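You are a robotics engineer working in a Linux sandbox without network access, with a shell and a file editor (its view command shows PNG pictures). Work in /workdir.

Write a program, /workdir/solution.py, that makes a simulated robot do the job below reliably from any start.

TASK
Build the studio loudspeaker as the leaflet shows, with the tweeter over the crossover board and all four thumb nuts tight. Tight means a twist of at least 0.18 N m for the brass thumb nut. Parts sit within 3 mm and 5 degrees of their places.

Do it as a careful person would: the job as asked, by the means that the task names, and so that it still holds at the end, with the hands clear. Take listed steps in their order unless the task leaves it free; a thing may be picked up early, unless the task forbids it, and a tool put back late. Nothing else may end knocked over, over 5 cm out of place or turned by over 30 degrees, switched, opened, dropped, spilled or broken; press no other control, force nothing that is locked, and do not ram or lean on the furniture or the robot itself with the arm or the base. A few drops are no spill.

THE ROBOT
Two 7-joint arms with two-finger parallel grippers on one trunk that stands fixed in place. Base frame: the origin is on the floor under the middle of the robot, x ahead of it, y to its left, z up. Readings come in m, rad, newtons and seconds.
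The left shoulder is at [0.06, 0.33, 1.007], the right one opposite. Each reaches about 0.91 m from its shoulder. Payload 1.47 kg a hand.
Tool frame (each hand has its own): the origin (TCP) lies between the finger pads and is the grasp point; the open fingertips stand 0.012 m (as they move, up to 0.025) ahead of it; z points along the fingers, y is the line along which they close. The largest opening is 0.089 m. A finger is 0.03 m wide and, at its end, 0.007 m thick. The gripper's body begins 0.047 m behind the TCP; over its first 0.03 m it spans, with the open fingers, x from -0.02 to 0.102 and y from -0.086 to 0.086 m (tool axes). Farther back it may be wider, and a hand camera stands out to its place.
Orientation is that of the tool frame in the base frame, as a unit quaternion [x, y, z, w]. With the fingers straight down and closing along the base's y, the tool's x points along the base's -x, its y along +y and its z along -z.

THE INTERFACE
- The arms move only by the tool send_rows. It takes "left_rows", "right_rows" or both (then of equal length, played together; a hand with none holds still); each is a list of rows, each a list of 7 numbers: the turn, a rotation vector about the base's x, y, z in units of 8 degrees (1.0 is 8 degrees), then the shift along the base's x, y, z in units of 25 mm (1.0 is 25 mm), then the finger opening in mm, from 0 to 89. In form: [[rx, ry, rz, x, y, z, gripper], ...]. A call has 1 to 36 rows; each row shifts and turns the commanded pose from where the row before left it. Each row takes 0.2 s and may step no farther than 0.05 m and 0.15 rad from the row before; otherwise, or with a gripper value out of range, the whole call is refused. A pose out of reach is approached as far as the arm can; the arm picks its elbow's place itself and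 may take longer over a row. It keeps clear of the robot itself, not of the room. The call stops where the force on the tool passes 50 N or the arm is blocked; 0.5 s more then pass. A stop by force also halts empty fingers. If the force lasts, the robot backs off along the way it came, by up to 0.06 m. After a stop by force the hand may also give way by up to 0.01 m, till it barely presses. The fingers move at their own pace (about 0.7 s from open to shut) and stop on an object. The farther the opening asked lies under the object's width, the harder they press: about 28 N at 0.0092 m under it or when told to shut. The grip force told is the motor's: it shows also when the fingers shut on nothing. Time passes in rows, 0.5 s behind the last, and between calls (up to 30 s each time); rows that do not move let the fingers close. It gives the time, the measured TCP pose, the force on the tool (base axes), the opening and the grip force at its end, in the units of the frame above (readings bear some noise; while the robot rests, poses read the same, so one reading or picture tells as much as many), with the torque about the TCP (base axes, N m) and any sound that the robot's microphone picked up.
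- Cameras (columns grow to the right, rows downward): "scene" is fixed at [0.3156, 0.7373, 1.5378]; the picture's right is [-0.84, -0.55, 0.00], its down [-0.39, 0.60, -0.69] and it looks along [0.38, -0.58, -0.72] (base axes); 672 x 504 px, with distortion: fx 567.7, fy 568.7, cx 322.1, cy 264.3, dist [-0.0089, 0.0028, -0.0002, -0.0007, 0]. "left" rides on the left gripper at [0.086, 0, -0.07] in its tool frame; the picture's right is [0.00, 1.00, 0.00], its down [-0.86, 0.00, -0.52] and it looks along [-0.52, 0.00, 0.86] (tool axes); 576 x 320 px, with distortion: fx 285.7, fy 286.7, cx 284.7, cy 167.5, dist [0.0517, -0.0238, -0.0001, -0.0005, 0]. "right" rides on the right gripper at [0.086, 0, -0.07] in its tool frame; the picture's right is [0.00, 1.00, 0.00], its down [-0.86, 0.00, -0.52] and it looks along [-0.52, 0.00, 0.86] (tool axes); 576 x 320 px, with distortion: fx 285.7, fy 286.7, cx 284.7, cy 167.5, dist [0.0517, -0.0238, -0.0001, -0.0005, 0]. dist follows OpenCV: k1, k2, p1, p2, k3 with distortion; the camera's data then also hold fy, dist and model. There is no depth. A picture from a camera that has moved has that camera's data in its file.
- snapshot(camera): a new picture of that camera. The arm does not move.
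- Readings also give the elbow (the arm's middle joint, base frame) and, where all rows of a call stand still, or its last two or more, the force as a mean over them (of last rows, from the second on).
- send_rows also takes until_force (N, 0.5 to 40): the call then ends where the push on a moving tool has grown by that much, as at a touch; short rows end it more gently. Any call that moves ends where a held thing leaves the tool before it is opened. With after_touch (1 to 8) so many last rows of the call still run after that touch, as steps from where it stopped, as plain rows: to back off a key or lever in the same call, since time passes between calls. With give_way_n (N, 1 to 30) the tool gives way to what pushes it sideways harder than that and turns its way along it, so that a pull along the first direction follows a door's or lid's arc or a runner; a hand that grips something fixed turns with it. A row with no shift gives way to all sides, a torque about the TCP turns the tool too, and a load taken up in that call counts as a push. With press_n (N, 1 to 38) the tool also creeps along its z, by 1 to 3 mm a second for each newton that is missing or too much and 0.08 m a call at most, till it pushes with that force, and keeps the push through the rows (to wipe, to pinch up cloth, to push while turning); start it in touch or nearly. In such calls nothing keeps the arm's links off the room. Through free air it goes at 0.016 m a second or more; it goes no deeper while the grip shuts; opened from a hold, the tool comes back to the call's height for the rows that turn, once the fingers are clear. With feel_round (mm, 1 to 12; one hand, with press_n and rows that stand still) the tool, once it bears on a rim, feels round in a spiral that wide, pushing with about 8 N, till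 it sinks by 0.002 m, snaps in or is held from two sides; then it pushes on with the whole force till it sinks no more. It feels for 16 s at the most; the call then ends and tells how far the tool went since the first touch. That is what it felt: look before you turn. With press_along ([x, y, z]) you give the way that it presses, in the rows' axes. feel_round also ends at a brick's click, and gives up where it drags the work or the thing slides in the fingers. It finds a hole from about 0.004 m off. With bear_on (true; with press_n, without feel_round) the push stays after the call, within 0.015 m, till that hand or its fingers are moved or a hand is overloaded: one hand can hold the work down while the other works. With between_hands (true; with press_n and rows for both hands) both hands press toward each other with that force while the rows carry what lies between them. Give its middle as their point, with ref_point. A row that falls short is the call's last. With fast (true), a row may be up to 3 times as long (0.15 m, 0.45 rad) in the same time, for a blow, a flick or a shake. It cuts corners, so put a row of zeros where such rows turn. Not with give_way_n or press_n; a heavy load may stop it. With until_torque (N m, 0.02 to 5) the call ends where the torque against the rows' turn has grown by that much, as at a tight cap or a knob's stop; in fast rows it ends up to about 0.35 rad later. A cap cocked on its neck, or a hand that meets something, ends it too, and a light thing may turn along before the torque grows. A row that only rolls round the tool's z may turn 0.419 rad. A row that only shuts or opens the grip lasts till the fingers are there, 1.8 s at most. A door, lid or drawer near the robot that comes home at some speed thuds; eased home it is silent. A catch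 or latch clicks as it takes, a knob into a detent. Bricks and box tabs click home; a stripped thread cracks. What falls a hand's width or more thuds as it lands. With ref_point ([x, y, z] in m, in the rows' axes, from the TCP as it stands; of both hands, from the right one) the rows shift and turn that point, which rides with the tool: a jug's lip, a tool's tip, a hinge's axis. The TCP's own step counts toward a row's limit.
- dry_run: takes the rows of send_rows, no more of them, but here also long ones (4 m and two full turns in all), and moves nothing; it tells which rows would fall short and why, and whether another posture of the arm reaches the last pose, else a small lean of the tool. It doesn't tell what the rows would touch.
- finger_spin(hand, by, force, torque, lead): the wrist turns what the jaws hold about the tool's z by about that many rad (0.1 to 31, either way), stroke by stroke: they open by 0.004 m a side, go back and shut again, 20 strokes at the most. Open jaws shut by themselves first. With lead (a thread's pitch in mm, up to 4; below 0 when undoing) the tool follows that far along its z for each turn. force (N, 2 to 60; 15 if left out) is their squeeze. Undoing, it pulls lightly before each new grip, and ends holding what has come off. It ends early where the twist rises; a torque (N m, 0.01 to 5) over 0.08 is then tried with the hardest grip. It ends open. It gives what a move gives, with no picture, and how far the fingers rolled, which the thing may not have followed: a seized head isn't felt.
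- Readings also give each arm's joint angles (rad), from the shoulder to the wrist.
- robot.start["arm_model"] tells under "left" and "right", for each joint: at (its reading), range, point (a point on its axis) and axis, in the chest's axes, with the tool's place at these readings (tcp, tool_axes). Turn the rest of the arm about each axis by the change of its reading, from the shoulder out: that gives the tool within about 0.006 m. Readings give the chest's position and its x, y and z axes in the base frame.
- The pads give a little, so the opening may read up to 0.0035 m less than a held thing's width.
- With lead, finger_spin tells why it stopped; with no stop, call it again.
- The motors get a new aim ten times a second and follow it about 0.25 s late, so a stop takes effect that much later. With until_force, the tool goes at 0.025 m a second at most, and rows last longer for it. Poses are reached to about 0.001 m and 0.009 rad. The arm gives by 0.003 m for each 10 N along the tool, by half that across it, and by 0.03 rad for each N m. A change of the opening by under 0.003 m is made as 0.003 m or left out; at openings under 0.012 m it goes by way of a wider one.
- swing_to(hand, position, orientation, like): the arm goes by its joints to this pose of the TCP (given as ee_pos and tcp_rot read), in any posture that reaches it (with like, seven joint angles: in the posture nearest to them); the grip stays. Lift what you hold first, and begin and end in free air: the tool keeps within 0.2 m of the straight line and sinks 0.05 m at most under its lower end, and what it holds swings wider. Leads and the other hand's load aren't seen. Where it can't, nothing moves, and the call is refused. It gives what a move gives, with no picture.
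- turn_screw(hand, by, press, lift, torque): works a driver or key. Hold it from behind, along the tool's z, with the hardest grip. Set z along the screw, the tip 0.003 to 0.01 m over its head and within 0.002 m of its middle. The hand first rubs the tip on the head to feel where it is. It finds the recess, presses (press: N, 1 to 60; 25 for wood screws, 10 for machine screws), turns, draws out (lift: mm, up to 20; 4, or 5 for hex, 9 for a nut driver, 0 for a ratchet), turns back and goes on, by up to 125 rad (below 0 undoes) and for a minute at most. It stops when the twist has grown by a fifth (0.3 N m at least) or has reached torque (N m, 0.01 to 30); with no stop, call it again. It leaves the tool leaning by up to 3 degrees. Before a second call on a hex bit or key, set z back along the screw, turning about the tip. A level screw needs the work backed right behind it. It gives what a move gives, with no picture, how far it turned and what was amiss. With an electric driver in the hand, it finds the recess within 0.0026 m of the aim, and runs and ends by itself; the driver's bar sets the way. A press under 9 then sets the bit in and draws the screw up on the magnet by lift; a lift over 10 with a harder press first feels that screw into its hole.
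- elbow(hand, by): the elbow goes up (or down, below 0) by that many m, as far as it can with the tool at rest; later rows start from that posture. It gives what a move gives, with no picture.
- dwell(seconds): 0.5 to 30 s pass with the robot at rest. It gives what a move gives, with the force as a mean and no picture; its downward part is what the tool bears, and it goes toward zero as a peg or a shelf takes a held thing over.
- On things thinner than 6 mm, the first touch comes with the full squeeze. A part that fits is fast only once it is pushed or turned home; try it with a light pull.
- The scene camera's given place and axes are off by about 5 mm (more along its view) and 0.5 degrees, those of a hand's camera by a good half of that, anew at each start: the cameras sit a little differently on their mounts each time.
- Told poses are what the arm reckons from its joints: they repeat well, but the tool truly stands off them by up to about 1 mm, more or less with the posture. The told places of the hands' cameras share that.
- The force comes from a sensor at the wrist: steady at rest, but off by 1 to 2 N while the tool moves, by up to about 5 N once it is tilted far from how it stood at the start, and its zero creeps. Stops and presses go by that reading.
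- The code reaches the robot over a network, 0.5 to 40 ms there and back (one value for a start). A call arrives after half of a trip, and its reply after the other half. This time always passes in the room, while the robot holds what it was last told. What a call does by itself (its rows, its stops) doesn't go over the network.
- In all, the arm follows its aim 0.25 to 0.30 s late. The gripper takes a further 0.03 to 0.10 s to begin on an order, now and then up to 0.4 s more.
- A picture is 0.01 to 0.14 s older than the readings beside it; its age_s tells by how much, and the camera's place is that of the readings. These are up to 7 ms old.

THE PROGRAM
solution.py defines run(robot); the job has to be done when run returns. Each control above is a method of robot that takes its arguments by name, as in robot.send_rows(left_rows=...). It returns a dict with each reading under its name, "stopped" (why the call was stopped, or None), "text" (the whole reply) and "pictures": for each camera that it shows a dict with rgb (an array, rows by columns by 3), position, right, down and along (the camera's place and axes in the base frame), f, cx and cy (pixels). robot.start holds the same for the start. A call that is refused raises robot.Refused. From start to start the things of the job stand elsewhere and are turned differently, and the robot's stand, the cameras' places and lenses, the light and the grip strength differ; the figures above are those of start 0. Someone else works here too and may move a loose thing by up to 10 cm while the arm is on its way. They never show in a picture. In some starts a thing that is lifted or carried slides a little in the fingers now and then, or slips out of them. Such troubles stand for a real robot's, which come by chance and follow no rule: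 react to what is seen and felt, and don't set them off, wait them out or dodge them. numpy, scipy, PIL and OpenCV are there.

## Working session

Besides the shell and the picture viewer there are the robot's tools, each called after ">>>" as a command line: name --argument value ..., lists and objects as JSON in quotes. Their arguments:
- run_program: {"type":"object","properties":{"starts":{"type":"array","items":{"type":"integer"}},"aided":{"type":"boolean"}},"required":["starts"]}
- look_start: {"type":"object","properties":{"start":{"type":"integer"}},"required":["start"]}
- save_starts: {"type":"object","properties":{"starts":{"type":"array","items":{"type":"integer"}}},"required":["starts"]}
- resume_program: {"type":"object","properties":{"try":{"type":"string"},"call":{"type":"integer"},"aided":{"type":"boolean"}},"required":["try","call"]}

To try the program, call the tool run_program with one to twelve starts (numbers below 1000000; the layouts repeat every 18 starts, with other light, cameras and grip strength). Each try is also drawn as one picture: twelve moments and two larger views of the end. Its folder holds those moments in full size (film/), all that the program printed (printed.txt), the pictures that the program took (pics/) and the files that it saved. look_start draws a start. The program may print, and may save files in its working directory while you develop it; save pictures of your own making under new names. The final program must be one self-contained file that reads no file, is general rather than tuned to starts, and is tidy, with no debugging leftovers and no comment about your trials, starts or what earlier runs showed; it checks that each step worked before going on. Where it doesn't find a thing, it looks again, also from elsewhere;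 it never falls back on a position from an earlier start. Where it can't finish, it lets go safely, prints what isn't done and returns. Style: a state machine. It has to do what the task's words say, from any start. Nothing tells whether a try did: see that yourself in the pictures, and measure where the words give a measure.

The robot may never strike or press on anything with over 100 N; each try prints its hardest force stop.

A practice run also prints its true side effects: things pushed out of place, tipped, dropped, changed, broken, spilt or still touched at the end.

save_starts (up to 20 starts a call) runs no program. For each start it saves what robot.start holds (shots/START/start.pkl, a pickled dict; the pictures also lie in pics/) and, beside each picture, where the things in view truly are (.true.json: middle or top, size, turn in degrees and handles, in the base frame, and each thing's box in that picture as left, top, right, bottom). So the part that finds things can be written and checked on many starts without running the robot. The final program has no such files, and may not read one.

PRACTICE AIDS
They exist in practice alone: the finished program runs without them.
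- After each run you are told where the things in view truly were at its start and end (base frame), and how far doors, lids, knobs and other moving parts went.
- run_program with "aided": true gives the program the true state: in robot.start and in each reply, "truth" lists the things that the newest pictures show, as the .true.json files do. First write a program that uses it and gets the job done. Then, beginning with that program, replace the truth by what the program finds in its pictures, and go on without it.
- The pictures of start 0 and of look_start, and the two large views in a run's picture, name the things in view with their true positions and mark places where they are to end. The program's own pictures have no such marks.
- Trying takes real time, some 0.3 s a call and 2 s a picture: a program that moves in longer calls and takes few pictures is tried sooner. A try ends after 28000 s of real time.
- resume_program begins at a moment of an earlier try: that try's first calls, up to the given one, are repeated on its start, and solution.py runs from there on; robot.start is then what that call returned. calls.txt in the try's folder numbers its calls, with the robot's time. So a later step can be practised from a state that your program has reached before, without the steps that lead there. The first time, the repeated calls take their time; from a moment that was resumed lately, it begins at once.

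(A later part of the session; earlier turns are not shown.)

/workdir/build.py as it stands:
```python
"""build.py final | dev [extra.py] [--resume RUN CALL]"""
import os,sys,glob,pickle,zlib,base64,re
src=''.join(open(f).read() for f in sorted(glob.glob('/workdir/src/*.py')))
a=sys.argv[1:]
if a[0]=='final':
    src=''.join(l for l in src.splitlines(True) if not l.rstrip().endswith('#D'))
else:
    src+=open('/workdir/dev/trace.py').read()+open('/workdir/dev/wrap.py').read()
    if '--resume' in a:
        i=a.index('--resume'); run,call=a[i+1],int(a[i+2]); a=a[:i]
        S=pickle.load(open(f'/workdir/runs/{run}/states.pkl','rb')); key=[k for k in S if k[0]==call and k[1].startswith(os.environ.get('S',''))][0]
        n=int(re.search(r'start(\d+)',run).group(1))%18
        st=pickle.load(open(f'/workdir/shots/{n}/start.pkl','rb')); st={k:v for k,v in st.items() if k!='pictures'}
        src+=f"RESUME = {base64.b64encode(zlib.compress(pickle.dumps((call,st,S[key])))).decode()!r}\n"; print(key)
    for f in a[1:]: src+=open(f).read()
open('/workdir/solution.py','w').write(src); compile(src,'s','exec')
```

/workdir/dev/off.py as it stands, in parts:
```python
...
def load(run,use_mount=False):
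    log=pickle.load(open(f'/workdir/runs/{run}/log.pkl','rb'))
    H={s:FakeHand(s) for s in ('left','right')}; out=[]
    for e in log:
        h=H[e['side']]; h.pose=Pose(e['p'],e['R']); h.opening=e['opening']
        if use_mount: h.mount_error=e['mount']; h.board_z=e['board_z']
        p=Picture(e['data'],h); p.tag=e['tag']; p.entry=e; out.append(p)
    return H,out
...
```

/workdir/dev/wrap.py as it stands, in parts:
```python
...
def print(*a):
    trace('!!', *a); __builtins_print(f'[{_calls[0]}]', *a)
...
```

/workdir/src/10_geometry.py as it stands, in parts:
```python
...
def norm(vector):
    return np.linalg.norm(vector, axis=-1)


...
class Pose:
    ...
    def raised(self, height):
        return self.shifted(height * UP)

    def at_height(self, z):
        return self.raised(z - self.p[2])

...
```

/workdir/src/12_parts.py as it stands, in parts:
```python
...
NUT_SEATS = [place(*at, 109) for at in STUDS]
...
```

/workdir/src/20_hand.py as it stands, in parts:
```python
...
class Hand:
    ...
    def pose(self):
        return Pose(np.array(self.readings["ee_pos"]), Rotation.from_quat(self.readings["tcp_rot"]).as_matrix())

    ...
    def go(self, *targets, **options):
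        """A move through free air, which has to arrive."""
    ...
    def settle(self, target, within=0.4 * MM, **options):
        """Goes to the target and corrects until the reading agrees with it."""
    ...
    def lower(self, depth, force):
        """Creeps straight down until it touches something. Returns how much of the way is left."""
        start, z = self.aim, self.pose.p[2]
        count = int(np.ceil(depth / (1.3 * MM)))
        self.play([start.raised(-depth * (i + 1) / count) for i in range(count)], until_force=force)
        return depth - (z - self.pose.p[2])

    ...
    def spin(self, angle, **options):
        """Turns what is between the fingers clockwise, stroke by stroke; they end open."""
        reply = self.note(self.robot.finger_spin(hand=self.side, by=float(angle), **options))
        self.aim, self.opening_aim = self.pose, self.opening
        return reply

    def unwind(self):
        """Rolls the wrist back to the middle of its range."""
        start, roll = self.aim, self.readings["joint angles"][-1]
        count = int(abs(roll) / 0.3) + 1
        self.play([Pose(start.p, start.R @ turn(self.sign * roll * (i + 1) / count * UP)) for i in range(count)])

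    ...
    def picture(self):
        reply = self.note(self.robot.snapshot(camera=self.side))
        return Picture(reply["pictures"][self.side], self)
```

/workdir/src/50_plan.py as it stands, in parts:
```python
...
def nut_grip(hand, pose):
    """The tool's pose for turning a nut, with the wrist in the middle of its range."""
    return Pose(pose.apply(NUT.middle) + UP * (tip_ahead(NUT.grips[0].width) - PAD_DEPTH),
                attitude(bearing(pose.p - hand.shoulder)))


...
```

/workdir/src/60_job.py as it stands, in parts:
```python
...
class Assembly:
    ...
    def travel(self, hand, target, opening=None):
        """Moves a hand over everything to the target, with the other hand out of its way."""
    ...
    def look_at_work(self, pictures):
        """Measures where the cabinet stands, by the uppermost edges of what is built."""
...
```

```bash
cd /workdir; for n in 6 17 8; do grep -B4 "fell short" runs/020_start$n/trace.txt | cut -c1-160; grep -B40 "fell short" runs/020_start$n/trace.txt | grep "FIT \|RELAY" | tail -1; done; for n in 2 3 4 5 6 8 9 10 17; do echo "-- $n"; grep "  check" runs/020_start$n/trace.txt | sed 's/  ERR.*ERR/ ERR/; s/  */ /g' | awk '$3<0.75 || 1' | python3 -c "
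import sys,re
o=[]
for l in sys.stdin:
    v=re.findall(r'-?\d+\.?\d*(?:e-?\d+)?',l); v=list(map(float,v)); o.append(f'{v[1]:.2f}/{v[2]:.0f} ({v[3]:.1f} {v[4]:.1f} {v[5]:.1f}; {max(abs(v[6]),abs(v[7])):.1f})')
print(' | '.join(o))"; done
```

```text
[118]   grip 0.0336 28.1 [-0.2 -0.1  0.8] [ 0.3389  0.4827 -0.7262]
[120]   lifted 0.0336 [ 0.4  0.2 -1.7] [-0.03, 0.06, -0.01]
[120] == FIT
[121]   missed None [-4.59 20.45  0.13] [-0.13  0.07  3.3 ]
[121] !! fit: the left arm did not get where it was sent (it fell short)
[108] FIT crossover board (0.573,0.242,t0) left h-40/8>h-90/8 ease 10.1 to (0.639,-0.054,t0)
[278]   grip 0.034 21.2 [-0.3 -0.3 -0.2] [-0.01  0.35 -0.32]
[280]   lifted 0.034 [-0.3 -0.1 -0.7] [0.01, -0.05, -0.01]
[280] == FIT
[281]   missed None [-1.07 24.18 -0.76] [ 0.29 -0.46  1.7 ]
[281] !! fit: the left arm did not get where it was sent (it fell short)
[269] FIT bass port tube (0.602,0.370,t0) left h0/0>h-30/0 ease 12.9 to (0.610,-0.033,t0)
[399]   look again 0.76 34 [-0.9275 -0.4483 -0.02  ] 7.15   ERR [ 0.7 -0.9  0. ] t90
[402]   look again 0.78 91 [-1.11  0.18 -0.47] 2.23   ERR [ 0.  -0.7 -0.5] t90
[403]   missed None [-2.54 -3.25 -0.17] [ 0.15 -0.5  -0.73]
[404]   missed None [-2.54 -3.55  0.23] [-0.22 -0.2  -0.64]
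[404] !! take: the left arm did not get where it was sent (it fell short)
[396] RELAY thumb nut (0.506,0.131,t90) left h-90/32>h-75/58 ease -0.2 to (0.516,0.265,t0)
-- 2
0.75/235 (0.1 -0.8 -2.6; 2.7) | 0.83/405 (0.3 0.8 0.5; 0.8) | 0.95/770 (0.5 -0.4 0.4; 0.1) | 0.99/265 (0.6 0.1 -0.5; 0.2) | 1.00/150 (0.2 -0.1 -0.0; 0.6) | 0.86/251 (0.2 0.1 0.1; 0.8) | 0.95/699 (-0.6 0.5 -0.0; 0.1)
-- 3
0.86/228 (-0.8 -0.1 -2.5; 2.8) | 0.75/379 (0.7 -0.6 0.3; 0.5) | 0.95/768 (0.2 -0.2 0.0; 0.1) | 1.00/266 (0.3 -0.4 -0.4; 0.1) | 0.99/149 (0.4 -0.4 -0.1; 0.3) | 0.78/254 (0.2 0.3 -0.5; 0.4) | 0.95/727 (-0.2 -1.0 0.3; 0.1)
-- 4
0.77/213 (1.2 -0.7 -2.1; 1.3) | 0.68/311 (0.7 -0.0 -1.2; 0.4) | 0.85/776 (0.1 -0.3 -0.5; 0.1) | 0.81/272 (0.3 -0.5 -0.7; 0.2) | 0.95/148 (0.0 0.1 -0.3; 0.7) | 0.51/246 (2.4 1.6 -1.2; 1.9) | 0.70/691 (0.2 -3.1 -1.3; 0.1)
-- 5
0.80/227 (0.3 -1.4 -2.8; 1.4) | 0.82/342 (0.8 0.8 -0.4; 0.5) | 0.96/761 (0.1 0.3 0.4; 0.0) | 0.99/266 (0.4 -0.4 -0.6; 0.0) | 0.99/148 (0.4 0.4 0.1; 0.1) | 0.77/250 (0.2 0.8 -0.0; 0.4) | 0.94/713 (-0.6 -0.1 -0.4; 0.3)
-- 6
0.77/206 (1.2 -1.0 -2.6; 1.6) | 0.85/320 (0.9 -0.7 -0.7; 0.6) | 0.94/772 (0.1 0.0 0.3; 0.2) | 0.99/265 (0.2 -1.1 -0.3; 0.3) | 0.94/119 (0.6 -0.6 -0.7; 0.6) | 0.74/246 (0.7 -1.9 -0.7; 1.9) | 0.81/731 (-0.2 -0.2 0.1; 0.1)
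-- 8
0.85/235 (-1.8 -1.3 -2.5; 1.7) | 0.83/404 (1.1 -0.5 0.3; 0.5) | 0.96/763 (-0.8 0.2 0.1; 0.1) | 1.00/275 (0.5 -1.2 -0.3; 0.5) | 0.97/149 (1.5 0.6 -0.0; 0.7) | 0.77/250 (1.9 -1.6 -0.2; 1.5) | 0.79/721 (1.2 -0.1 -0.4; 0.1)
-- 9
0.71/277 (1.1 -3.7 -1.7; 4.5) | 0.73/379 (-0.1 -0.1 0.5; 0.2) | 0.90/769 (-0.3 -0.1 0.3; 0.1) | 0.92/265 (0.8 0.4 -0.3; 0.3) | 0.87/128 (-0.9 -0.4 -0.4; 0.8) | 0.75/250 (0.8 -0.5 0.2; 0.4) | 0.93/715 (0.4 0.0 -0.1; 0.1)
-- 10
0.81/208 (0.4 -0.6 -2.5; 1.9) | 0.84/406 (0.9 0.1 0.1; 0.4) | 0.94/738 (0.6 -0.8 0.6; 0.2) | 0.99/266 (0.3 -0.2 -0.2; 0.1) | 0.98/146 (-0.6 -0.4 -0.3; 0.7) | 0.87/257 (0.9 0.1 0.3; 0.2) | 0.95/702 (-1.0 0.0 -0.1; 0.0)
-- 17
0.72/249 (-1.6 -0.5 -3.5; 2.0) | 0.85/368 (0.5 -0.8 0.2; 0.4) | 0.93/780 (-0.1 0.8 0.4; 0.2) | 0.99/266 (0.8 -0.3 0.1; 0.3) | 0.98/148 (0.6 1.3 0.2; 0.5) | 0.86/256 (0.3 -1.4 0.6; 1.0) | 0.92/734 (0.2 -0.6 -0.4; 0.3)
```

```bash
cd /workdir; python3 - <<'E'
import pickle,numpy as np
for r,t0 in (('020_start3',488),('020_start17',530)):
  L=pickle.load(open(f'runs/{r}/log.pkl','rb'))
  for e in L:
    if e['tag']<t0: continue
    N=[t for t in e['truth'] if 'nut' in t['name']]; C=[t for t in e['truth'] if 'face' in t['name']][0]
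    d={(t['centre'][0]>C['centre'][0],t['centre'][1]>C['centre'][1]):t for t in N}
    print(e['tag'],e['side'][0],*[f"{d[k]['yaw']:5.0f} {d[k]['centre'][2]*1e3:.0f} |" if k in d else '          |' for k in ((1,1),(0,0),(1,0),(0,1))],C['centre'],C['yaw'],C['tilt'])
E
```

```text
491 r  -154 871 |   177 872 |  -174 871 |  -172 871 | [0.644, -0.003, 0.857] -89.0 0
494 l  -154 871 |   177 872 |  -174 871 |  -172 871 | [0.644, -0.003, 0.857] -89.0 0
502 r     2 870 |   177 872 |  -174 871 |  -172 871 | [0.644, -0.003, 0.858] -89.0 1
512 r     8 870 |   -37 870 |  -174 871 |  -172 871 | [0.643, -0.003, 0.857] -89.0 0
523 l     8 870 |   -21 870 |     5 870 |  -172 871 | [0.643, -0.003, 0.857] -89.0 0
531 l     8 870 |   -21 870 |     5 870 |   130 870 | [0.643, -0.003, 0.857] -89.0 0
539 r     8 870 |   -21 870 |     5 870 |   130 870 | [0.643, -0.003, 0.857] -89.0 0
552 r     8 870 |  -111 870 |     5 870 |   130 870 | [0.643, -0.003, 0.857] -89.0 0
561 l     8 870 |  -111 870 |    -7 870 |   130 870 | [0.643, -0.003, 0.857] -89.0 0
569 l     8 870 |  -111 870 |    -7 870 |   107 870 | [0.643, -0.003, 0.857] -89.0 0
577 r     8 870 |  -111 870 |    -7 870 |   107 870 | [0.643, -0.003, 0.857] -89.0 0
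585 r     8 870 |  -117 870 |    -7 870 |   107 870 | [0.643, -0.003, 0.857] -89.0 0
596 l     8 870 |  -117 870 |   -12 870 |   107 870 | [0.643, -0.003, 0.857] -89.0 0
603 l     8 870 |  -117 870 |   -12 870 |   105 870 | [0.643, -0.003, 0.857] -89.0 0
613 r     8 870 |  -117 870 |   -12 870 |   105 870 | [0.643, -0.003, 0.857] -89.0 0
624 r     8 870 |  -117 870 |   -12 870 |   105 870 | [0.643, -0.003, 0.857] -89.0 0
632 l     8 870 |  -117 870 |   -14 870 |   105 870 | [0.643, -0.003, 0.857] -89.0 0
640 l     8 870 |  -117 870 |   -14 870 |   104 870 | [0.643, -0.003, 0.857] -89.0 0
649 r     8 870 |  -117 870 |   -14 870 |   104 870 | [0.643, -0.003, 0.857] -89.0 0
661 r     8 870 |  -117 870 |   -14 870 |   104 870 | [0.643, -0.003, 0.857] -89.0 0
670 l     8 870 |  -117 870 |   -15 870 |   104 870 | [0.643, -0.003, 0.857] -89.0 0
535 r   -66 871 |  -131 870 |  -146 870 |  -130 875 | [0.644, 0.024, 0.858] -90.0 1
546 l   -66 871 |  -131 870 |  -146 870 |  -130 875 | [0.644, 0.024, 0.858] -90.0 1
555 l   -66 871 |  -131 870 |  -146 870 |  -140 872 | [0.644, 0.024, 0.858] -90.0 1
565 r   127 870 |  -119 870 |  -139 870 |  -140 872 | [0.644, 0.024, 0.857] -90.0 0
578 r   132 870 |    93 870 |  -139 870 |  -140 872 | [0.644, 0.024, 0.857] -90.0 0
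586 l   133 870 |    93 870 |  -139 870 |  -140 872 | [0.644, 0.025, 0.857] -90.0 0
594 l   135 870 |    95 870 |  -139 870 |    91 871 | [0.644, 0.025, 0.857] -90.0 0
602 r    77 870 |    97 870 |  -139 870 |    93 871 | [0.644, 0.025, 0.857] -90.0 0
609 r    77 870 |    97 870 |  -139 870 |    93 871 | [0.644, 0.025, 0.857] -90.0 0
623 l    77 870 |    97 870 |  -139 870 |    93 871 | [0.644, 0.024, 0.857] -90.0 0
625 l    77 870 |    97 870 |  -139 870 |           | [0.644, 0.024, 0.857] -90.0 0
628 r    77 870 |    97 870 |  -139 870 |           | [0.644, 0.024, 0.857] -90.0 0
```

```bash
cd /workdir; grep "== TIGHTEN" runs/020_start3/trace.txt | tail -5; cat > my/e.py <<'E'
def EXPERIMENT(job):
    b=job.bench
    for si in (3,1):
        nut=next(p for p in b.parts if p.seat is NUT_SEATS[si]); hand=job.hands[1]
        job.travel(hand, nut_grip(hand, nut.pose).at_height(b.safe_height + 0.026), .039); job.look_at_work([hand.picture()])
        def yaw():
            hand.picture(); return [(t['yaw'],t['centre'][2]) for t in _truth[0] if 'nut' in t['name'] and norm((t['centre']-nut.pose.p)[:2])<.02]
        print(yaw())
        for force,tq in ((60,.26),(40,.26),(15,.26),(60,.32),(60,.4),(60,.5),(60,.65))[:7 if si==3 else 2]:
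            grip=nut_grip(hand,nut.pose); hand.settle(grip.raised(.014)); hand.lower(.014,5)
            r=hand.spin(6.,lead=1,force=force,torque=tq); w=r['text'].split(']]')[-1].split('truth')[0]
            hand.go(hand.aim.raised(.025),speed=.01); hand.unwind()
            print(force,tq,r['stopped'],r['fingers rolled'],r['strokes'],yaw(),r.get('sound'),w.replace('\n',';')[:200])
E
S=TIGHTEN python3 build.py dev my/e.py --resume 020_start3 $(grep "== TIGHTEN" runs/020_start3/trace.txt | tail -3 | head -1 | tr -dc 0-9)
```

```text
[629] == TIGHTEN
[638] == TIGHTEN
[646] == TIGHTEN
[659] == TIGHTEN
[667] == TIGHTEN
(646, 'TIGHTEN')
```

>>> resume_program --try "020_start3" --call 646 --aided true

```text
start 3: the program ran to its end; ended at 2128 s after 74 calls; force stops 0; side effects: none; picture: runs/021_start3/film.png
truly, at the start (base frame, m): crossover board middle [0.504, 0.233, 0.769], turned 174.0 degrees; damping block middle [0.535, -0.027, 0.767], turned 79.0 degrees; baffle board middle [0.735, 0.295, 0.774], turned -90.0 degrees; woofer middle [0.564, 0.439, 0.784], turned 75.0 degrees; tweeter middle [0.578, -0.363, 0.769], turned 87.0 degrees; bass port tube middle [0.521, 0.142, 0.78], turned -154.0 degrees; loudspeaker face plate middle [0.735, -0.255, 0.772], turned -90.0 degrees; brass thumb nut middle [0.604, 0.261, 0.761], turned 152.0 degrees; brass thumb nut middle [0.564, 0.047, 0.761], turned 37.0 degrees; brass thumb nut middle [0.618, -0.11, 0.761], turned 3.0 degrees; brass thumb nut middle [0.589, 0.155, 0.761], turned -115.0 degrees; loudspeaker kit board middle [0.655, 0.02, 0.754], turned -90.0 degrees; loudspeaker cabinet middle [0.717, 0.02, 0.814], turned -90.0 degrees
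truly, at the end (base frame, m): crossover board middle [0.644, -0.055, 0.781], turned 90.0 degrees; damping block middle [0.642, 0.04, 0.779], turned 90.0 degrees; baffle board middle [0.643, -0.003, 0.844], turned -90.0 degrees; woofer middle [0.643, 0.035, 0.842], turned 30.0 degrees; tweeter middle [0.667, -0.059, 0.847], turned 117.0 degrees; bass port tube middle [0.611, -0.059, 0.836], turned -154.0 degrees; loudspeaker face plate middle [0.643, -0.003, 0.857], turned -90.0 degrees; brass thumb nut middle [0.698, 0.094, 0.87], turned 8.0 degrees; brass thumb nut middle [0.588, -0.099, 0.87], turned -117.0 degrees; brass thumb nut middle [0.7, -0.098, 0.87], turned -17.0 degrees; brass thumb nut middle [0.586, 0.093, 0.87], turned 104.0 degrees; loudspeaker cabinet middle [0.643, -0.003, 0.814], turned -89.0 degrees; loudspeaker kit board middle [0.655, 0.02, 0.754], turned -90.0 degrees; loudspeaker leaflet middle [0.976, 0.05, 0.873], turned -93.0 degrees
[650] [(-117.0, 0.87)]
[658] 60 0.26 the twist at the wrist rose to the torque asked for 0.873 2 [(-117.0, 0.87)] None ;fingers rolled: 0.873;strokes: 2;stopped: the twist at the wrist rose to the torque asked for
[664] 40 0.26 the twist at the wrist rose to the torque asked for 1.937 4 [(-117.0, 0.87)] None ;fingers rolled: 1.937;strokes: 4;stopped: the twist at the wrist rose to the torque asked for
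[671] 15 0.26 the twist at the wrist rose to the torque asked for 1.344 4 [(-117.0, 0.87)] None ;fingers rolled: 1.344;strokes: 4;stopped: the twist at the wrist rose to the torque asked for
[677] 60 0.32 None 6.004 6 [(-117.0, 0.87)] None ;fingers rolled: 6.004;strokes: 6
[688] 60 0.4 None 6.004 3 [(-117.0, 0.87)] None ;fingers rolled: 6.004;strokes: 3
[697] 60 0.5 None 6.004 3 [(-117.0, 0.87)] None ;fingers rolled: 6.004;strokes: 3
[704] 60 0.65 None 6.004 3 [(-117.0, 0.87)] None ;fingers rolled: 6.004;strokes: 3
[707] [(-14.0, 0.87)]
[713] 60 0.26 the twist at the wrist rose to the torque asked for 0.925 2 [(-14.0, 0.87)] None ;fingers rolled: 0.925;strokes: 2;stopped: the twist at the wrist rose to the torque asked for
[720] 40 0.26 the twist at the wrist rose to the torque asked for 4.608 7 [(-17.0, 0.87)] None ;fingers rolled: 4.608;strokes: 7;stopped: the twist at the wrist rose to the torque asked for
calls 720 pics 13 cpu 0
```

```bash
cd /workdir && wc -l src/*.py && cat src/00*.py src/10_geometry.py src/12_parts.py
```

```text
  106 src/10_geometry.py
  291 src/12_parts.py
  178 src/20_hand.py
  243 src/30_vision.py
  118 src/40_bench.py
  286 src/50_plan.py
  426 src/60_job.py
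 1648 total
from dataclasses import dataclass, replace
from enum import Enum, auto
from functools import cached_property, lru_cache
from itertools import product

import cv2
import numpy as np
from scipy.spatial.transform import Rotation

MM = 0.001
DEG = np.pi / 180
UP = np.array([0.0, 0.0, 1.0])


class Trouble(Exception):
    """A step did not work out; the state machine decides what follows."""


def first(options):
    return next(filter(None, options), None)


# ------------------------------------------------------------------ geometry

def turn(vector):
    return Rotation.from_rotvec(vector).as_matrix()


def turn_vector(matrix):
    return Rotation.from_matrix(matrix).as_rotvec()


def wrap(angle, period=2 * np.pi):
    return (angle + period / 2) % period - period / 2


def bearing(vector):
    return np.arctan2(vector[1], vector[0])


def level(angle):
    return np.array([np.cos(angle), np.sin(angle), 0.0])


def norm(vector):
    return np.linalg.norm(vector, axis=-1)


@dataclass(frozen=True, eq=False)
class Pose:
    p: np.ndarray
    R: np.ndarray

    @staticmethod
    def flat(x, y, z, yaw=0.0):
        return Pose(np.array([x, y, z], float), turn(yaw * UP))

    def __matmul__(self, other):
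        R = self.R @ other.R
        return Pose(self.p + self.R @ other.p, 1.5 * R - 0.5 * R @ R.T @ R)    # rounding errors must not pile up

    def inverse(self):
        return Pose(-self.R.T @ self.p, self.R.T)

    def apply(self, points):
        return np.asarray(points) @ self.R.T + self.p

    def local(self, points):
        return (np.asarray(points) - self.p) @ self.R

    def shifted(self, shift):
        return Pose(self.p + shift, self.R)

    def raised(self, height):
        return self.shifted(height * UP)

    def at_height(self, z):
        return self.raised(z - self.p[2])

    def nudged(self, change):
        """Shifted and turned about its own origin, both in the parent's axes."""
        return Pose(self.p + change[:3], turn(change[3:]) @ self.R)

    @property
    def yaw(self):
        return bearing(self.R[:, 0])

    @property
    def tilt(self):
        return np.arccos(np.clip(self.R[2, 2], -1, 1))


UPRIGHT = Pose.flat(0, 0, 0)
FINGERS_DOWN = np.diag([1.0, -1.0, -1.0])


def attitude(heading, lean=0.0, toward=0.0):
    """Tool axes with the camera on the side `heading` and the fingers leaning `toward`."""
    return turn(lean * level(toward - np.pi / 2)) @ turn(heading * UP) @ FINGERS_DOWN


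def split_attitude(R):
    """The heading and the lean (as a turn vector) that make up these tool axes."""
    axis = np.cross(-UP, R[:, 2])
    lean = axis / max(norm(axis), 1e-9) * np.arctan2(norm(axis), -R[2, 2])
    return bearing((turn(-lean) @ R)[:, 0]), lean


# ------------------------------------------------------------ shapes of things

@dataclass(frozen=True)
class Solid:
    """An upright box (half sizes hx, hy) or cylinder (radius r), in metres."""
    x: float
    y: float
    z0: float
    z1: float
    hx: float = 0.0
    hy: float = 0.0
    r: float = 0.0

    def side_distance(self, points):
        out = np.abs(points[..., :2] - (self.x, self.y)) - (self.hx, self.hy)
        return norm(np.maximum(out, 0)) + np.minimum(out.max(-1), 0) - self.r

    def distance(self, points):
        """Signed distance to the solid with all that lies under it."""
        side, over = self.side_distance(points), points[..., 2] - self.z1
        return np.hypot(np.maximum(side, 0), np.maximum(over, 0)) + np.minimum(np.maximum(side, over), 0)

    def crossing(self, eye, points, grow):
        """Where each sight line enters and leaves the solid: 0 is the eye and 1 the point."""
        start, way = eye - (self.x, self.y, (self.z0 + self.z1) / 2), points - eye + 1e-12
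        half = np.array([self.hx + self.r, self.hy + self.r, (self.z1 - self.z0) / 2]) + grow
        bounds = np.stack([(-half - start) / way, (half - start) / way])
        enter, leave = bounds.min(0).max(-1), bounds.max(0).min(-1)
        if self.r:
            square = (way[..., :2] ** 2).sum(-1)
            middle = -(way[..., :2] @ start[:2]) / square
            spread = np.sqrt(np.maximum(middle ** 2 - (start[:2] @ start[:2] - half[0] ** 2) / square, 0))
            enter, leave = np.maximum(enter, middle - spread), np.minimum(leave, middle + spread)
        return enter, leave

    def rims(self):
        if self.r:
            return np.vstack([circle_edge(self.x, self.y, z, self.r) for z in (self.z0, self.z1)])
        return np.vstack([box_edge(self.x, self.y, z, self.hx, self.hy) for z in (self.z0, self.z1)])

    def flanks(self, eye):
        """The upright lines that can bound the solid in a picture taken from `eye`."""
        if self.r:
            sight = eye[:2] - (self.x, self.y)
            aside = np.arccos(min(self.r / norm(sight), 1.0))
            feet = [self.r * level(bearing(sight) + s * aside)[:2] for s in (-1, 1)]
        else:
            feet = [(a * self.hx, b * self.hy) for a in (-1, 1) for b in (-1, 1)]
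        return np.vstack([line_edge((self.x + x, self.y + y, self.z0), (self.x + x, self.y + y, self.z1))
                          for x, y in feet])

    def skin(self, spacing=6 * MM):
        """Points all over the solid's surface."""
        if self.r:
            heights = np.linspace(self.z0, self.z1, 2 + int((self.z1 - self.z0) / spacing))
            return np.vstack([circle_edge(self.x, self.y, z, self.r)[:, :3] for z in heights])
        spans = [(self.x - self.hx, self.x + self.hx), (self.y - self.hy, self.y + self.hy), (self.z0, self.z1)]
        grid = np.stack(np.meshgrid(*[np.linspace(a, b, 2 + int((b - a) / spacing)) for a, b in spans]), -1)
        outer = np.ones(grid.shape[:3], bool)
        outer[1:-1, 1:-1, 1:-1] = False
        return grid[outer]


def line_edge(a, b):
    """Edge samples: rows of point and tangent."""
    a, b = np.array(a), np.array(b)
    count = int(np.clip(norm(b - a) / (2.5 * MM), 1, 64))
    along = (np.arange(count)[:, None] + 1) / (count + 1)
    return np.hstack([a + along * (b - a), np.tile((b - a) / norm(b - a), (count, 1))])


def circle_edge(x, y, z, r):
    angle = np.linspace(0, 2 * np.pi, int(np.clip(r / (0.4 * MM), 14, 64)), endpoint=False)
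    cos, sin = np.cos(angle), np.sin(angle)
    return np.stack([x + r * cos, y + r * sin, z + 0 * cos, -sin, cos, 0 * cos], 1)


def box_edge(x, y, z, hx, hy):
    corners = [(x - hx, y - hy, z), (x + hx, y - hy, z), (x + hx, y + hy, z), (x - hx, y + hy, z)]
    return np.vstack([line_edge(corners[i - 1], corners[i]) for i in range(4)])


# The five helpers below take millimetres.

def drum(r, z0, z1, x=0, y=0):
    return Solid(x * MM, y * MM, z0 * MM, z1 * MM, r=r * MM)


def slab(hx, hy, z0, z1, x=0, y=0):
    return Solid(x * MM, y * MM, z0 * MM, z1 * MM, hx * MM, hy * MM)


def ring(r, z, x=0, y=0):
    return circle_edge(x * MM, y * MM, z * MM, r * MM)


def frame(hx, hy, z, x=0, y=0):
    return box_edge(x * MM, y * MM, z * MM, hx * MM, hy * MM)


def place(x, y, z):
    return Pose.flat(x * MM, y * MM, z * MM)


@dataclass(frozen=True)
class Patch:
    """A region of a thing, at one height, that has a colour or lacks it."""
    colour: str
    z: float
    inside: tuple
    outside: tuple = ()
    present: bool = True


@dataclass(frozen=True, eq=False)
class Grip:
    """A way to pinch a thing."""
    width: float
    pose: Pose                   # midway between the pads; the fingers close across its z and come down it
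    headings: tuple = ()         # the ways that the hand may face about that z; none for any
    ledge: float = 0.007         # how far past the pads' middle the corners of the fingers may go
    play: float = 0.016          # how much wider the fingers come in


@dataclass(frozen=True, eq=False)
class Kind:
    """A sort of thing. Its origin is the middle of its foot."""
    name: str
    solids: tuple
    marks: tuple = ()            # sharp edges on its faces
    sunk_marks: tuple = ()       # the same in shallow hollows of its top
    outline: tuple = None        # the solids whose outline is fitted too, if not all of them
    patches: tuple = ()
    symmetry: float = 0.0        # the turn after which it looks the same; 0 for round things
    tilts: tuple = (0,)          # in degrees, at which it can lie on a level surface
    grips: tuple = ()            # it is fitted with the first of them
    seat: Pose = None            # its place in the cabinet
    entry: float = 0.0           # how far over its place it can first touch
    stand_off: float = 0.0       # how far over its place the hand can take it no deeper

    @property
    def height(self):
        return max(s.z1 for s in self.solids)

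    @property
    def radius(self):
        return max(np.hypot(abs(s.x) + s.hx, abs(s.y) + s.hy) + s.r for s in self.solids)

    @property
    def middle(self):
        """The point on its axis at the height at which it is gripped."""
        return UP * (self.grips[0].pose.p[2] if self.grips else 0)

    @cached_property
    def rims(self):
        return np.vstack([solid.rims()[:, :3] for solid in self.solids])

    def stood(self, R):
        """The pose at which it stands, turned by R, on the level of the origin and with its middle over that."""
        return Pose(np.r_[-(R @ self.middle)[:2], -(self.rims @ R[2]).min()], R)

    @cached_property
    def rests(self):
        """The ways in which it can lie on a level surface."""
        return [self.stood(turn(yaw * DEG * UP) @ turn((0, tilt * DEG, 0))) for tilt in self.tilts
                for yaw in range(0, 360, 30 if tilt % 180 else 180 if self.symmetry == np.pi else 360)]


STUDS = [(x, y) for x in (56, -56) for y in (96, -96)]
WOOFER_HOLE, TWEETER_HOLE, PORT_HOLE = (0, 38), (23, -56), (-33, -56)
BRIDGE = np.subtract(TWEETER_HOLE, WOOFER_HOLE)
FINGER_HALF_WIDTH, PAD_DEPTH = 15, 5 * MM
LENGTHWAYS, CROSSWAYS = np.array([0, np.pi]), np.array([0.5, -0.5]) * np.pi
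ON_ITS_SIDE, UPSIDE_DOWN = (Pose(np.zeros(3), turn((0, tilt, 0))) for tilt in (np.pi / 2, np.pi))


def plate_kind(name, colour, thickness, radii, z, stand_off=0.0):
    """A plate is held by the bridge between its woofer and tweeter holes, which is near its middle."""
    holes = list(zip(radii, (WOOFER_HOLE, TWEETER_HOLE, PORT_HOLE)))
    near, far = (np.sqrt(r ** 2 - FINGER_HALF_WIDTH ** 2) for r in radii[:2])
    width = norm(BRIDGE) - near - far
    x, y = WOOFER_HOLE + BRIDGE / norm(BRIDGE) * (near + width / 2)
    top = thickness * MM
    return Kind(
        name, (slab(70, 110, 0, thickness),), outline=(), symmetry=2 * np.pi,
        marks=(frame(70, 110, thickness), *(ring(r, thickness, *at) for r, at in holes),
               *(ring(3.6, thickness, *at) for at in STUDS)),
        patches=(Patch(colour, top, (slab(67, 107, 0, 0),), tuple(drum(r + 3, 0, 0, *at) for r, at in holes)),
                 Patch(colour, top, tuple(drum(r - 5, 0, 0, *at) for r, at in holes[:1]), present=False),
                 Patch(colour, top, tuple(drum(r - 8, 0, 0, *at) for r, at in holes[1:]), present=False),
                 Patch(colour, top, (slab(82, 122, 0, 0),), (slab(75, 115, 0, 0),), present=False)),
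        seat=place(0, 0, z), entry=(124 - z) * MM, stand_off=stand_off,
        grips=(Grip(width * MM, place(x, y, 3), tuple(bearing(BRIDGE) + CROSSWAYS), ledge=0.009, play=0.006),))


def band(colour, z, inner, outer, present=True):
    return Patch(colour, z * MM, (drum(outer, 0, 0),), (drum(inner, 0, 0),) if inner else (), present)


KIT_BOARD = Kind(
    "kit board", marks=(frame(175, 450, 0),), outline=(), symmetry=np.pi,
    solids=(slab(175, 450, -12, 0), drum(11, 0, 14, -92, 110), drum(39, 0, 9, -90, 340),
            *(slab(52, 5, 0, 16, 80, y) for y in (-367, -183, 183, 367))),
    patches=(Patch("board", 0, (slab(170, 445, 0, 0),), (slab(200, 395, 0, 0, x=190),)),
             Patch("board", 0, (slab(195, 470, 0, 0),), (slab(180, 455, 0, 0),), present=False)))
TABLE = slab(2000, 2000, -40, -12)
STUD_SOLIDS = tuple(drum(3, 86, 123, *at) for at in STUDS)
CABINET_BULK = slab(70, 110, 0, 124)
CABINET = Kind(
    "cabinet", symmetry=np.pi, outline=STUD_SOLIDS,
    solids=(slab(70, 110, 0, 12), *(slab(6, 110, 0, 86, x=x) for x in (-64, 64)),
            *(slab(70, 6, 0, 86, y=y) for y in (-104, 104)), *STUD_SOLIDS,
            *(slab(5, 5, 0, 85, x, y) for x in (-53, 53) for y in (-93, 93))),
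    marks=(frame(69.8, 109.8, 86), frame(58.4, 98.2, 86), frame(55.1, 34.6, 20, y=44), frame(51.2, 29.4, 20, y=44)),
    patches=(Patch("wood", 0.086, (slab(68, 108, 0, 0),), (slab(50, 90, 0, 0),)),
             Patch("wood", 0.086, (slab(82, 122, 0, 0),), (slab(72, 112, 0, 0),), present=False)),
    grips=(Grip(0.012, place(-64, 0, 63), tuple(CROSSWAYS), play=0.02),))
BLOCK = Kind(
    "damping block", (slab(50, 28, 1.2, 28.8), slab(48.8, 26.8, 0, 30)), symmetry=np.pi,
    seat=place(0, 44, 12), entry=0.008,
    patches=(Patch("white", 0.030, (slab(47, 25, 0, 0),)),
             Patch("white", 0.030, (slab(62, 40, 0, 0),), (slab(53, 31, 0, 0),), present=False)),
    grips=(Grip(0.056, place(0, 0, 23), tuple(LENGTHWAYS), ledge=0.012),))
CAPACITORS = tuple(slab(19.2, 4.5, 3, 11, y=y) for y in (-24.5, 24.5))
CROSSOVER = Kind(
    "crossover board", (slab(43, 32, 0, 3), drum(16.9, 3, 34), *CAPACITORS), symmetry=np.pi,
    seat=place(0, -52, 12), entry=0.012,
    marks=(ring(3.6, 3, x=34), ring(3.6, 3, x=-34), ring(16.9, 34)),
    patches=(Patch("circuit", 0.003, tuple(slab(8, 28, 0, 0, x=x) for x in (-32, 32))),
             Patch("brass", 0.010, CAPACITORS), band("dark", 34, 0, 13)),
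    grips=(Grip(0.034, place(0, 0, 24), ledge=0.010),))
BAFFLE = plate_kind("baffle board", "wood", 12, (44.3, 21.7, 16.7), 86)
FACE_PLATE = plate_kind("face plate", "white", 8, (46.8, 24, 18), 101, stand_off=0.0135)
WOOFER = Kind(
    "woofer", (drum(30, 0, 14), drum(43.5, 31, 40.5), drum(51.9, 40.5, 43), drum(10, 30, 55), drum(4, 55, 64)),
    sunk_marks=(ring(35.9, 42.5),), seat=place(*WOOFER_HOLE, 58), entry=0.040,
    patches=(band("brass", 40, 22, 33), band("dark", 43, 39, 50)),
    tilts=(0, 62, 156), grips=(Grip(0.0215, place(0, 0, 49), ledge=0.005), Grip(0.060, place(0, 0, 7) @ UPSIDE_DOWN)))
TWEETER = Kind(
    "tweeter", (drum(20.1, 0, 20.5), drum(27.8, 20.5, 23), drum(22.7, 23, 35)),
    seat=place(*TWEETER_HOLE, 78), entry=0.020,
    patches=(band("dark", 32, 13, 24), band("dark", 29, 0, 6, False), band("dark", 25, 35, 41, False)),
    tilts=(0, 69, 180), grips=(Grip(0.046, place(0, 0, 31), ledge=0.006), Grip(0.0405, place(0, 0, 7) @ UPSIDE_DOWN, ledge=0.012)))
PORT = Kind(
    "bass port tube", (drum(15.9, 0, 43), drum(21, 43, 44.5), drum(16.6, 44.5, 57)),
    marks=(ring(16.4, 57),), sunk_marks=(ring(13, 55),), seat=place(*PORT_HOLE, 56), entry=0.042,
    patches=(band("slate", 56, 13.5, 17), band("black", 56, 0, 11), band("black", 46, 26, 32, False)),
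    tilts=(0, 83, 180), grips=(Grip(0.034, place(0, 0, 53.5)), Grip(0.032, place(0, 0, 20) @ UPSIDE_DOWN, ledge=0.021)))
NUT = Kind(
    "thumb nut", (drum(7.5, 0, 6.3), drum(12.5, 6.3, 18)), marks=(ring(3.25, 18), ring(3.25, 0)),
    patches=(band("brass", 15, 4, 10), band("brass", 15, 19, 23, False)),
    entry=0.015, stand_off=0.0057, tilts=(0, 90, 180),
    grips=(Grip(0.025, place(0, 0, 12), ledge=np.inf), Grip(0.018, place(0, 0, 9) @ ON_ITS_SIDE, tuple(CROSSWAYS), np.inf)))
NUT_SEATS = [place(*at, 109) for at in STUDS]
PLATES = (BAFFLE, FACE_PLATE)
LEAFLET_ORDER = (BLOCK, CROSSOVER, BAFFLE, WOOFER, TWEETER, PORT, FACE_PLATE, NUT, NUT, NUT, NUT)


@dataclass(eq=False)
class Thing:
    kind: Kind
    pose: Pose = None            # None while it is not known where it lies
    seat: Pose = None            # where it sits in the cabinet, once it does

    @property
    def middle(self):
        return self.pose.apply(self.kind.middle)

    def covers(self, point):
        pose, solids = self.body()
        return any(solid.side_distance(pose.local(point)) < 0 for solid in solids)

    def body(self):
        """A pose with upright solids that hold the thing."""
        if self.pose.tilt < 20 * DEG:
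            return self.pose, self.kind.solids
        size = max(self.kind.radius, self.kind.height / 2) / MM
        return Pose.flat(*self.pose.apply(UP * self.kind.height / 2)), (drum(1.2 * size, -size, size),)


def hand_solids(opening):
    """The gripper with its camera as boxes in the tool frame, the fingers first."""
    half, tip = opening / 2 / MM, tip_ahead(opening) / MM
    steps = [(10, 7, 5, 0), (15, 7, 17, 5), (15, 12, 40, 17), (12, 18, 47, 40), (12, 26, 53, 47),
             (12, 32, 64, 53), (10, 41, 85, 64)]
    fingers = [slab(hx, thick / 2, tip - back, tip - front, y=side * (half + thick / 2))
               for hx, thick, back, front in steps for side in (-1, 1)]
    return (*fingers, slab(20, 46, -77, -47), slab(38, 56, -150, -77),
            slab(16, 18, -90, -52, x=86), slab(25, 25, -145, -95, x=-45))cat: 'src/00*.py': No such file or directory
```

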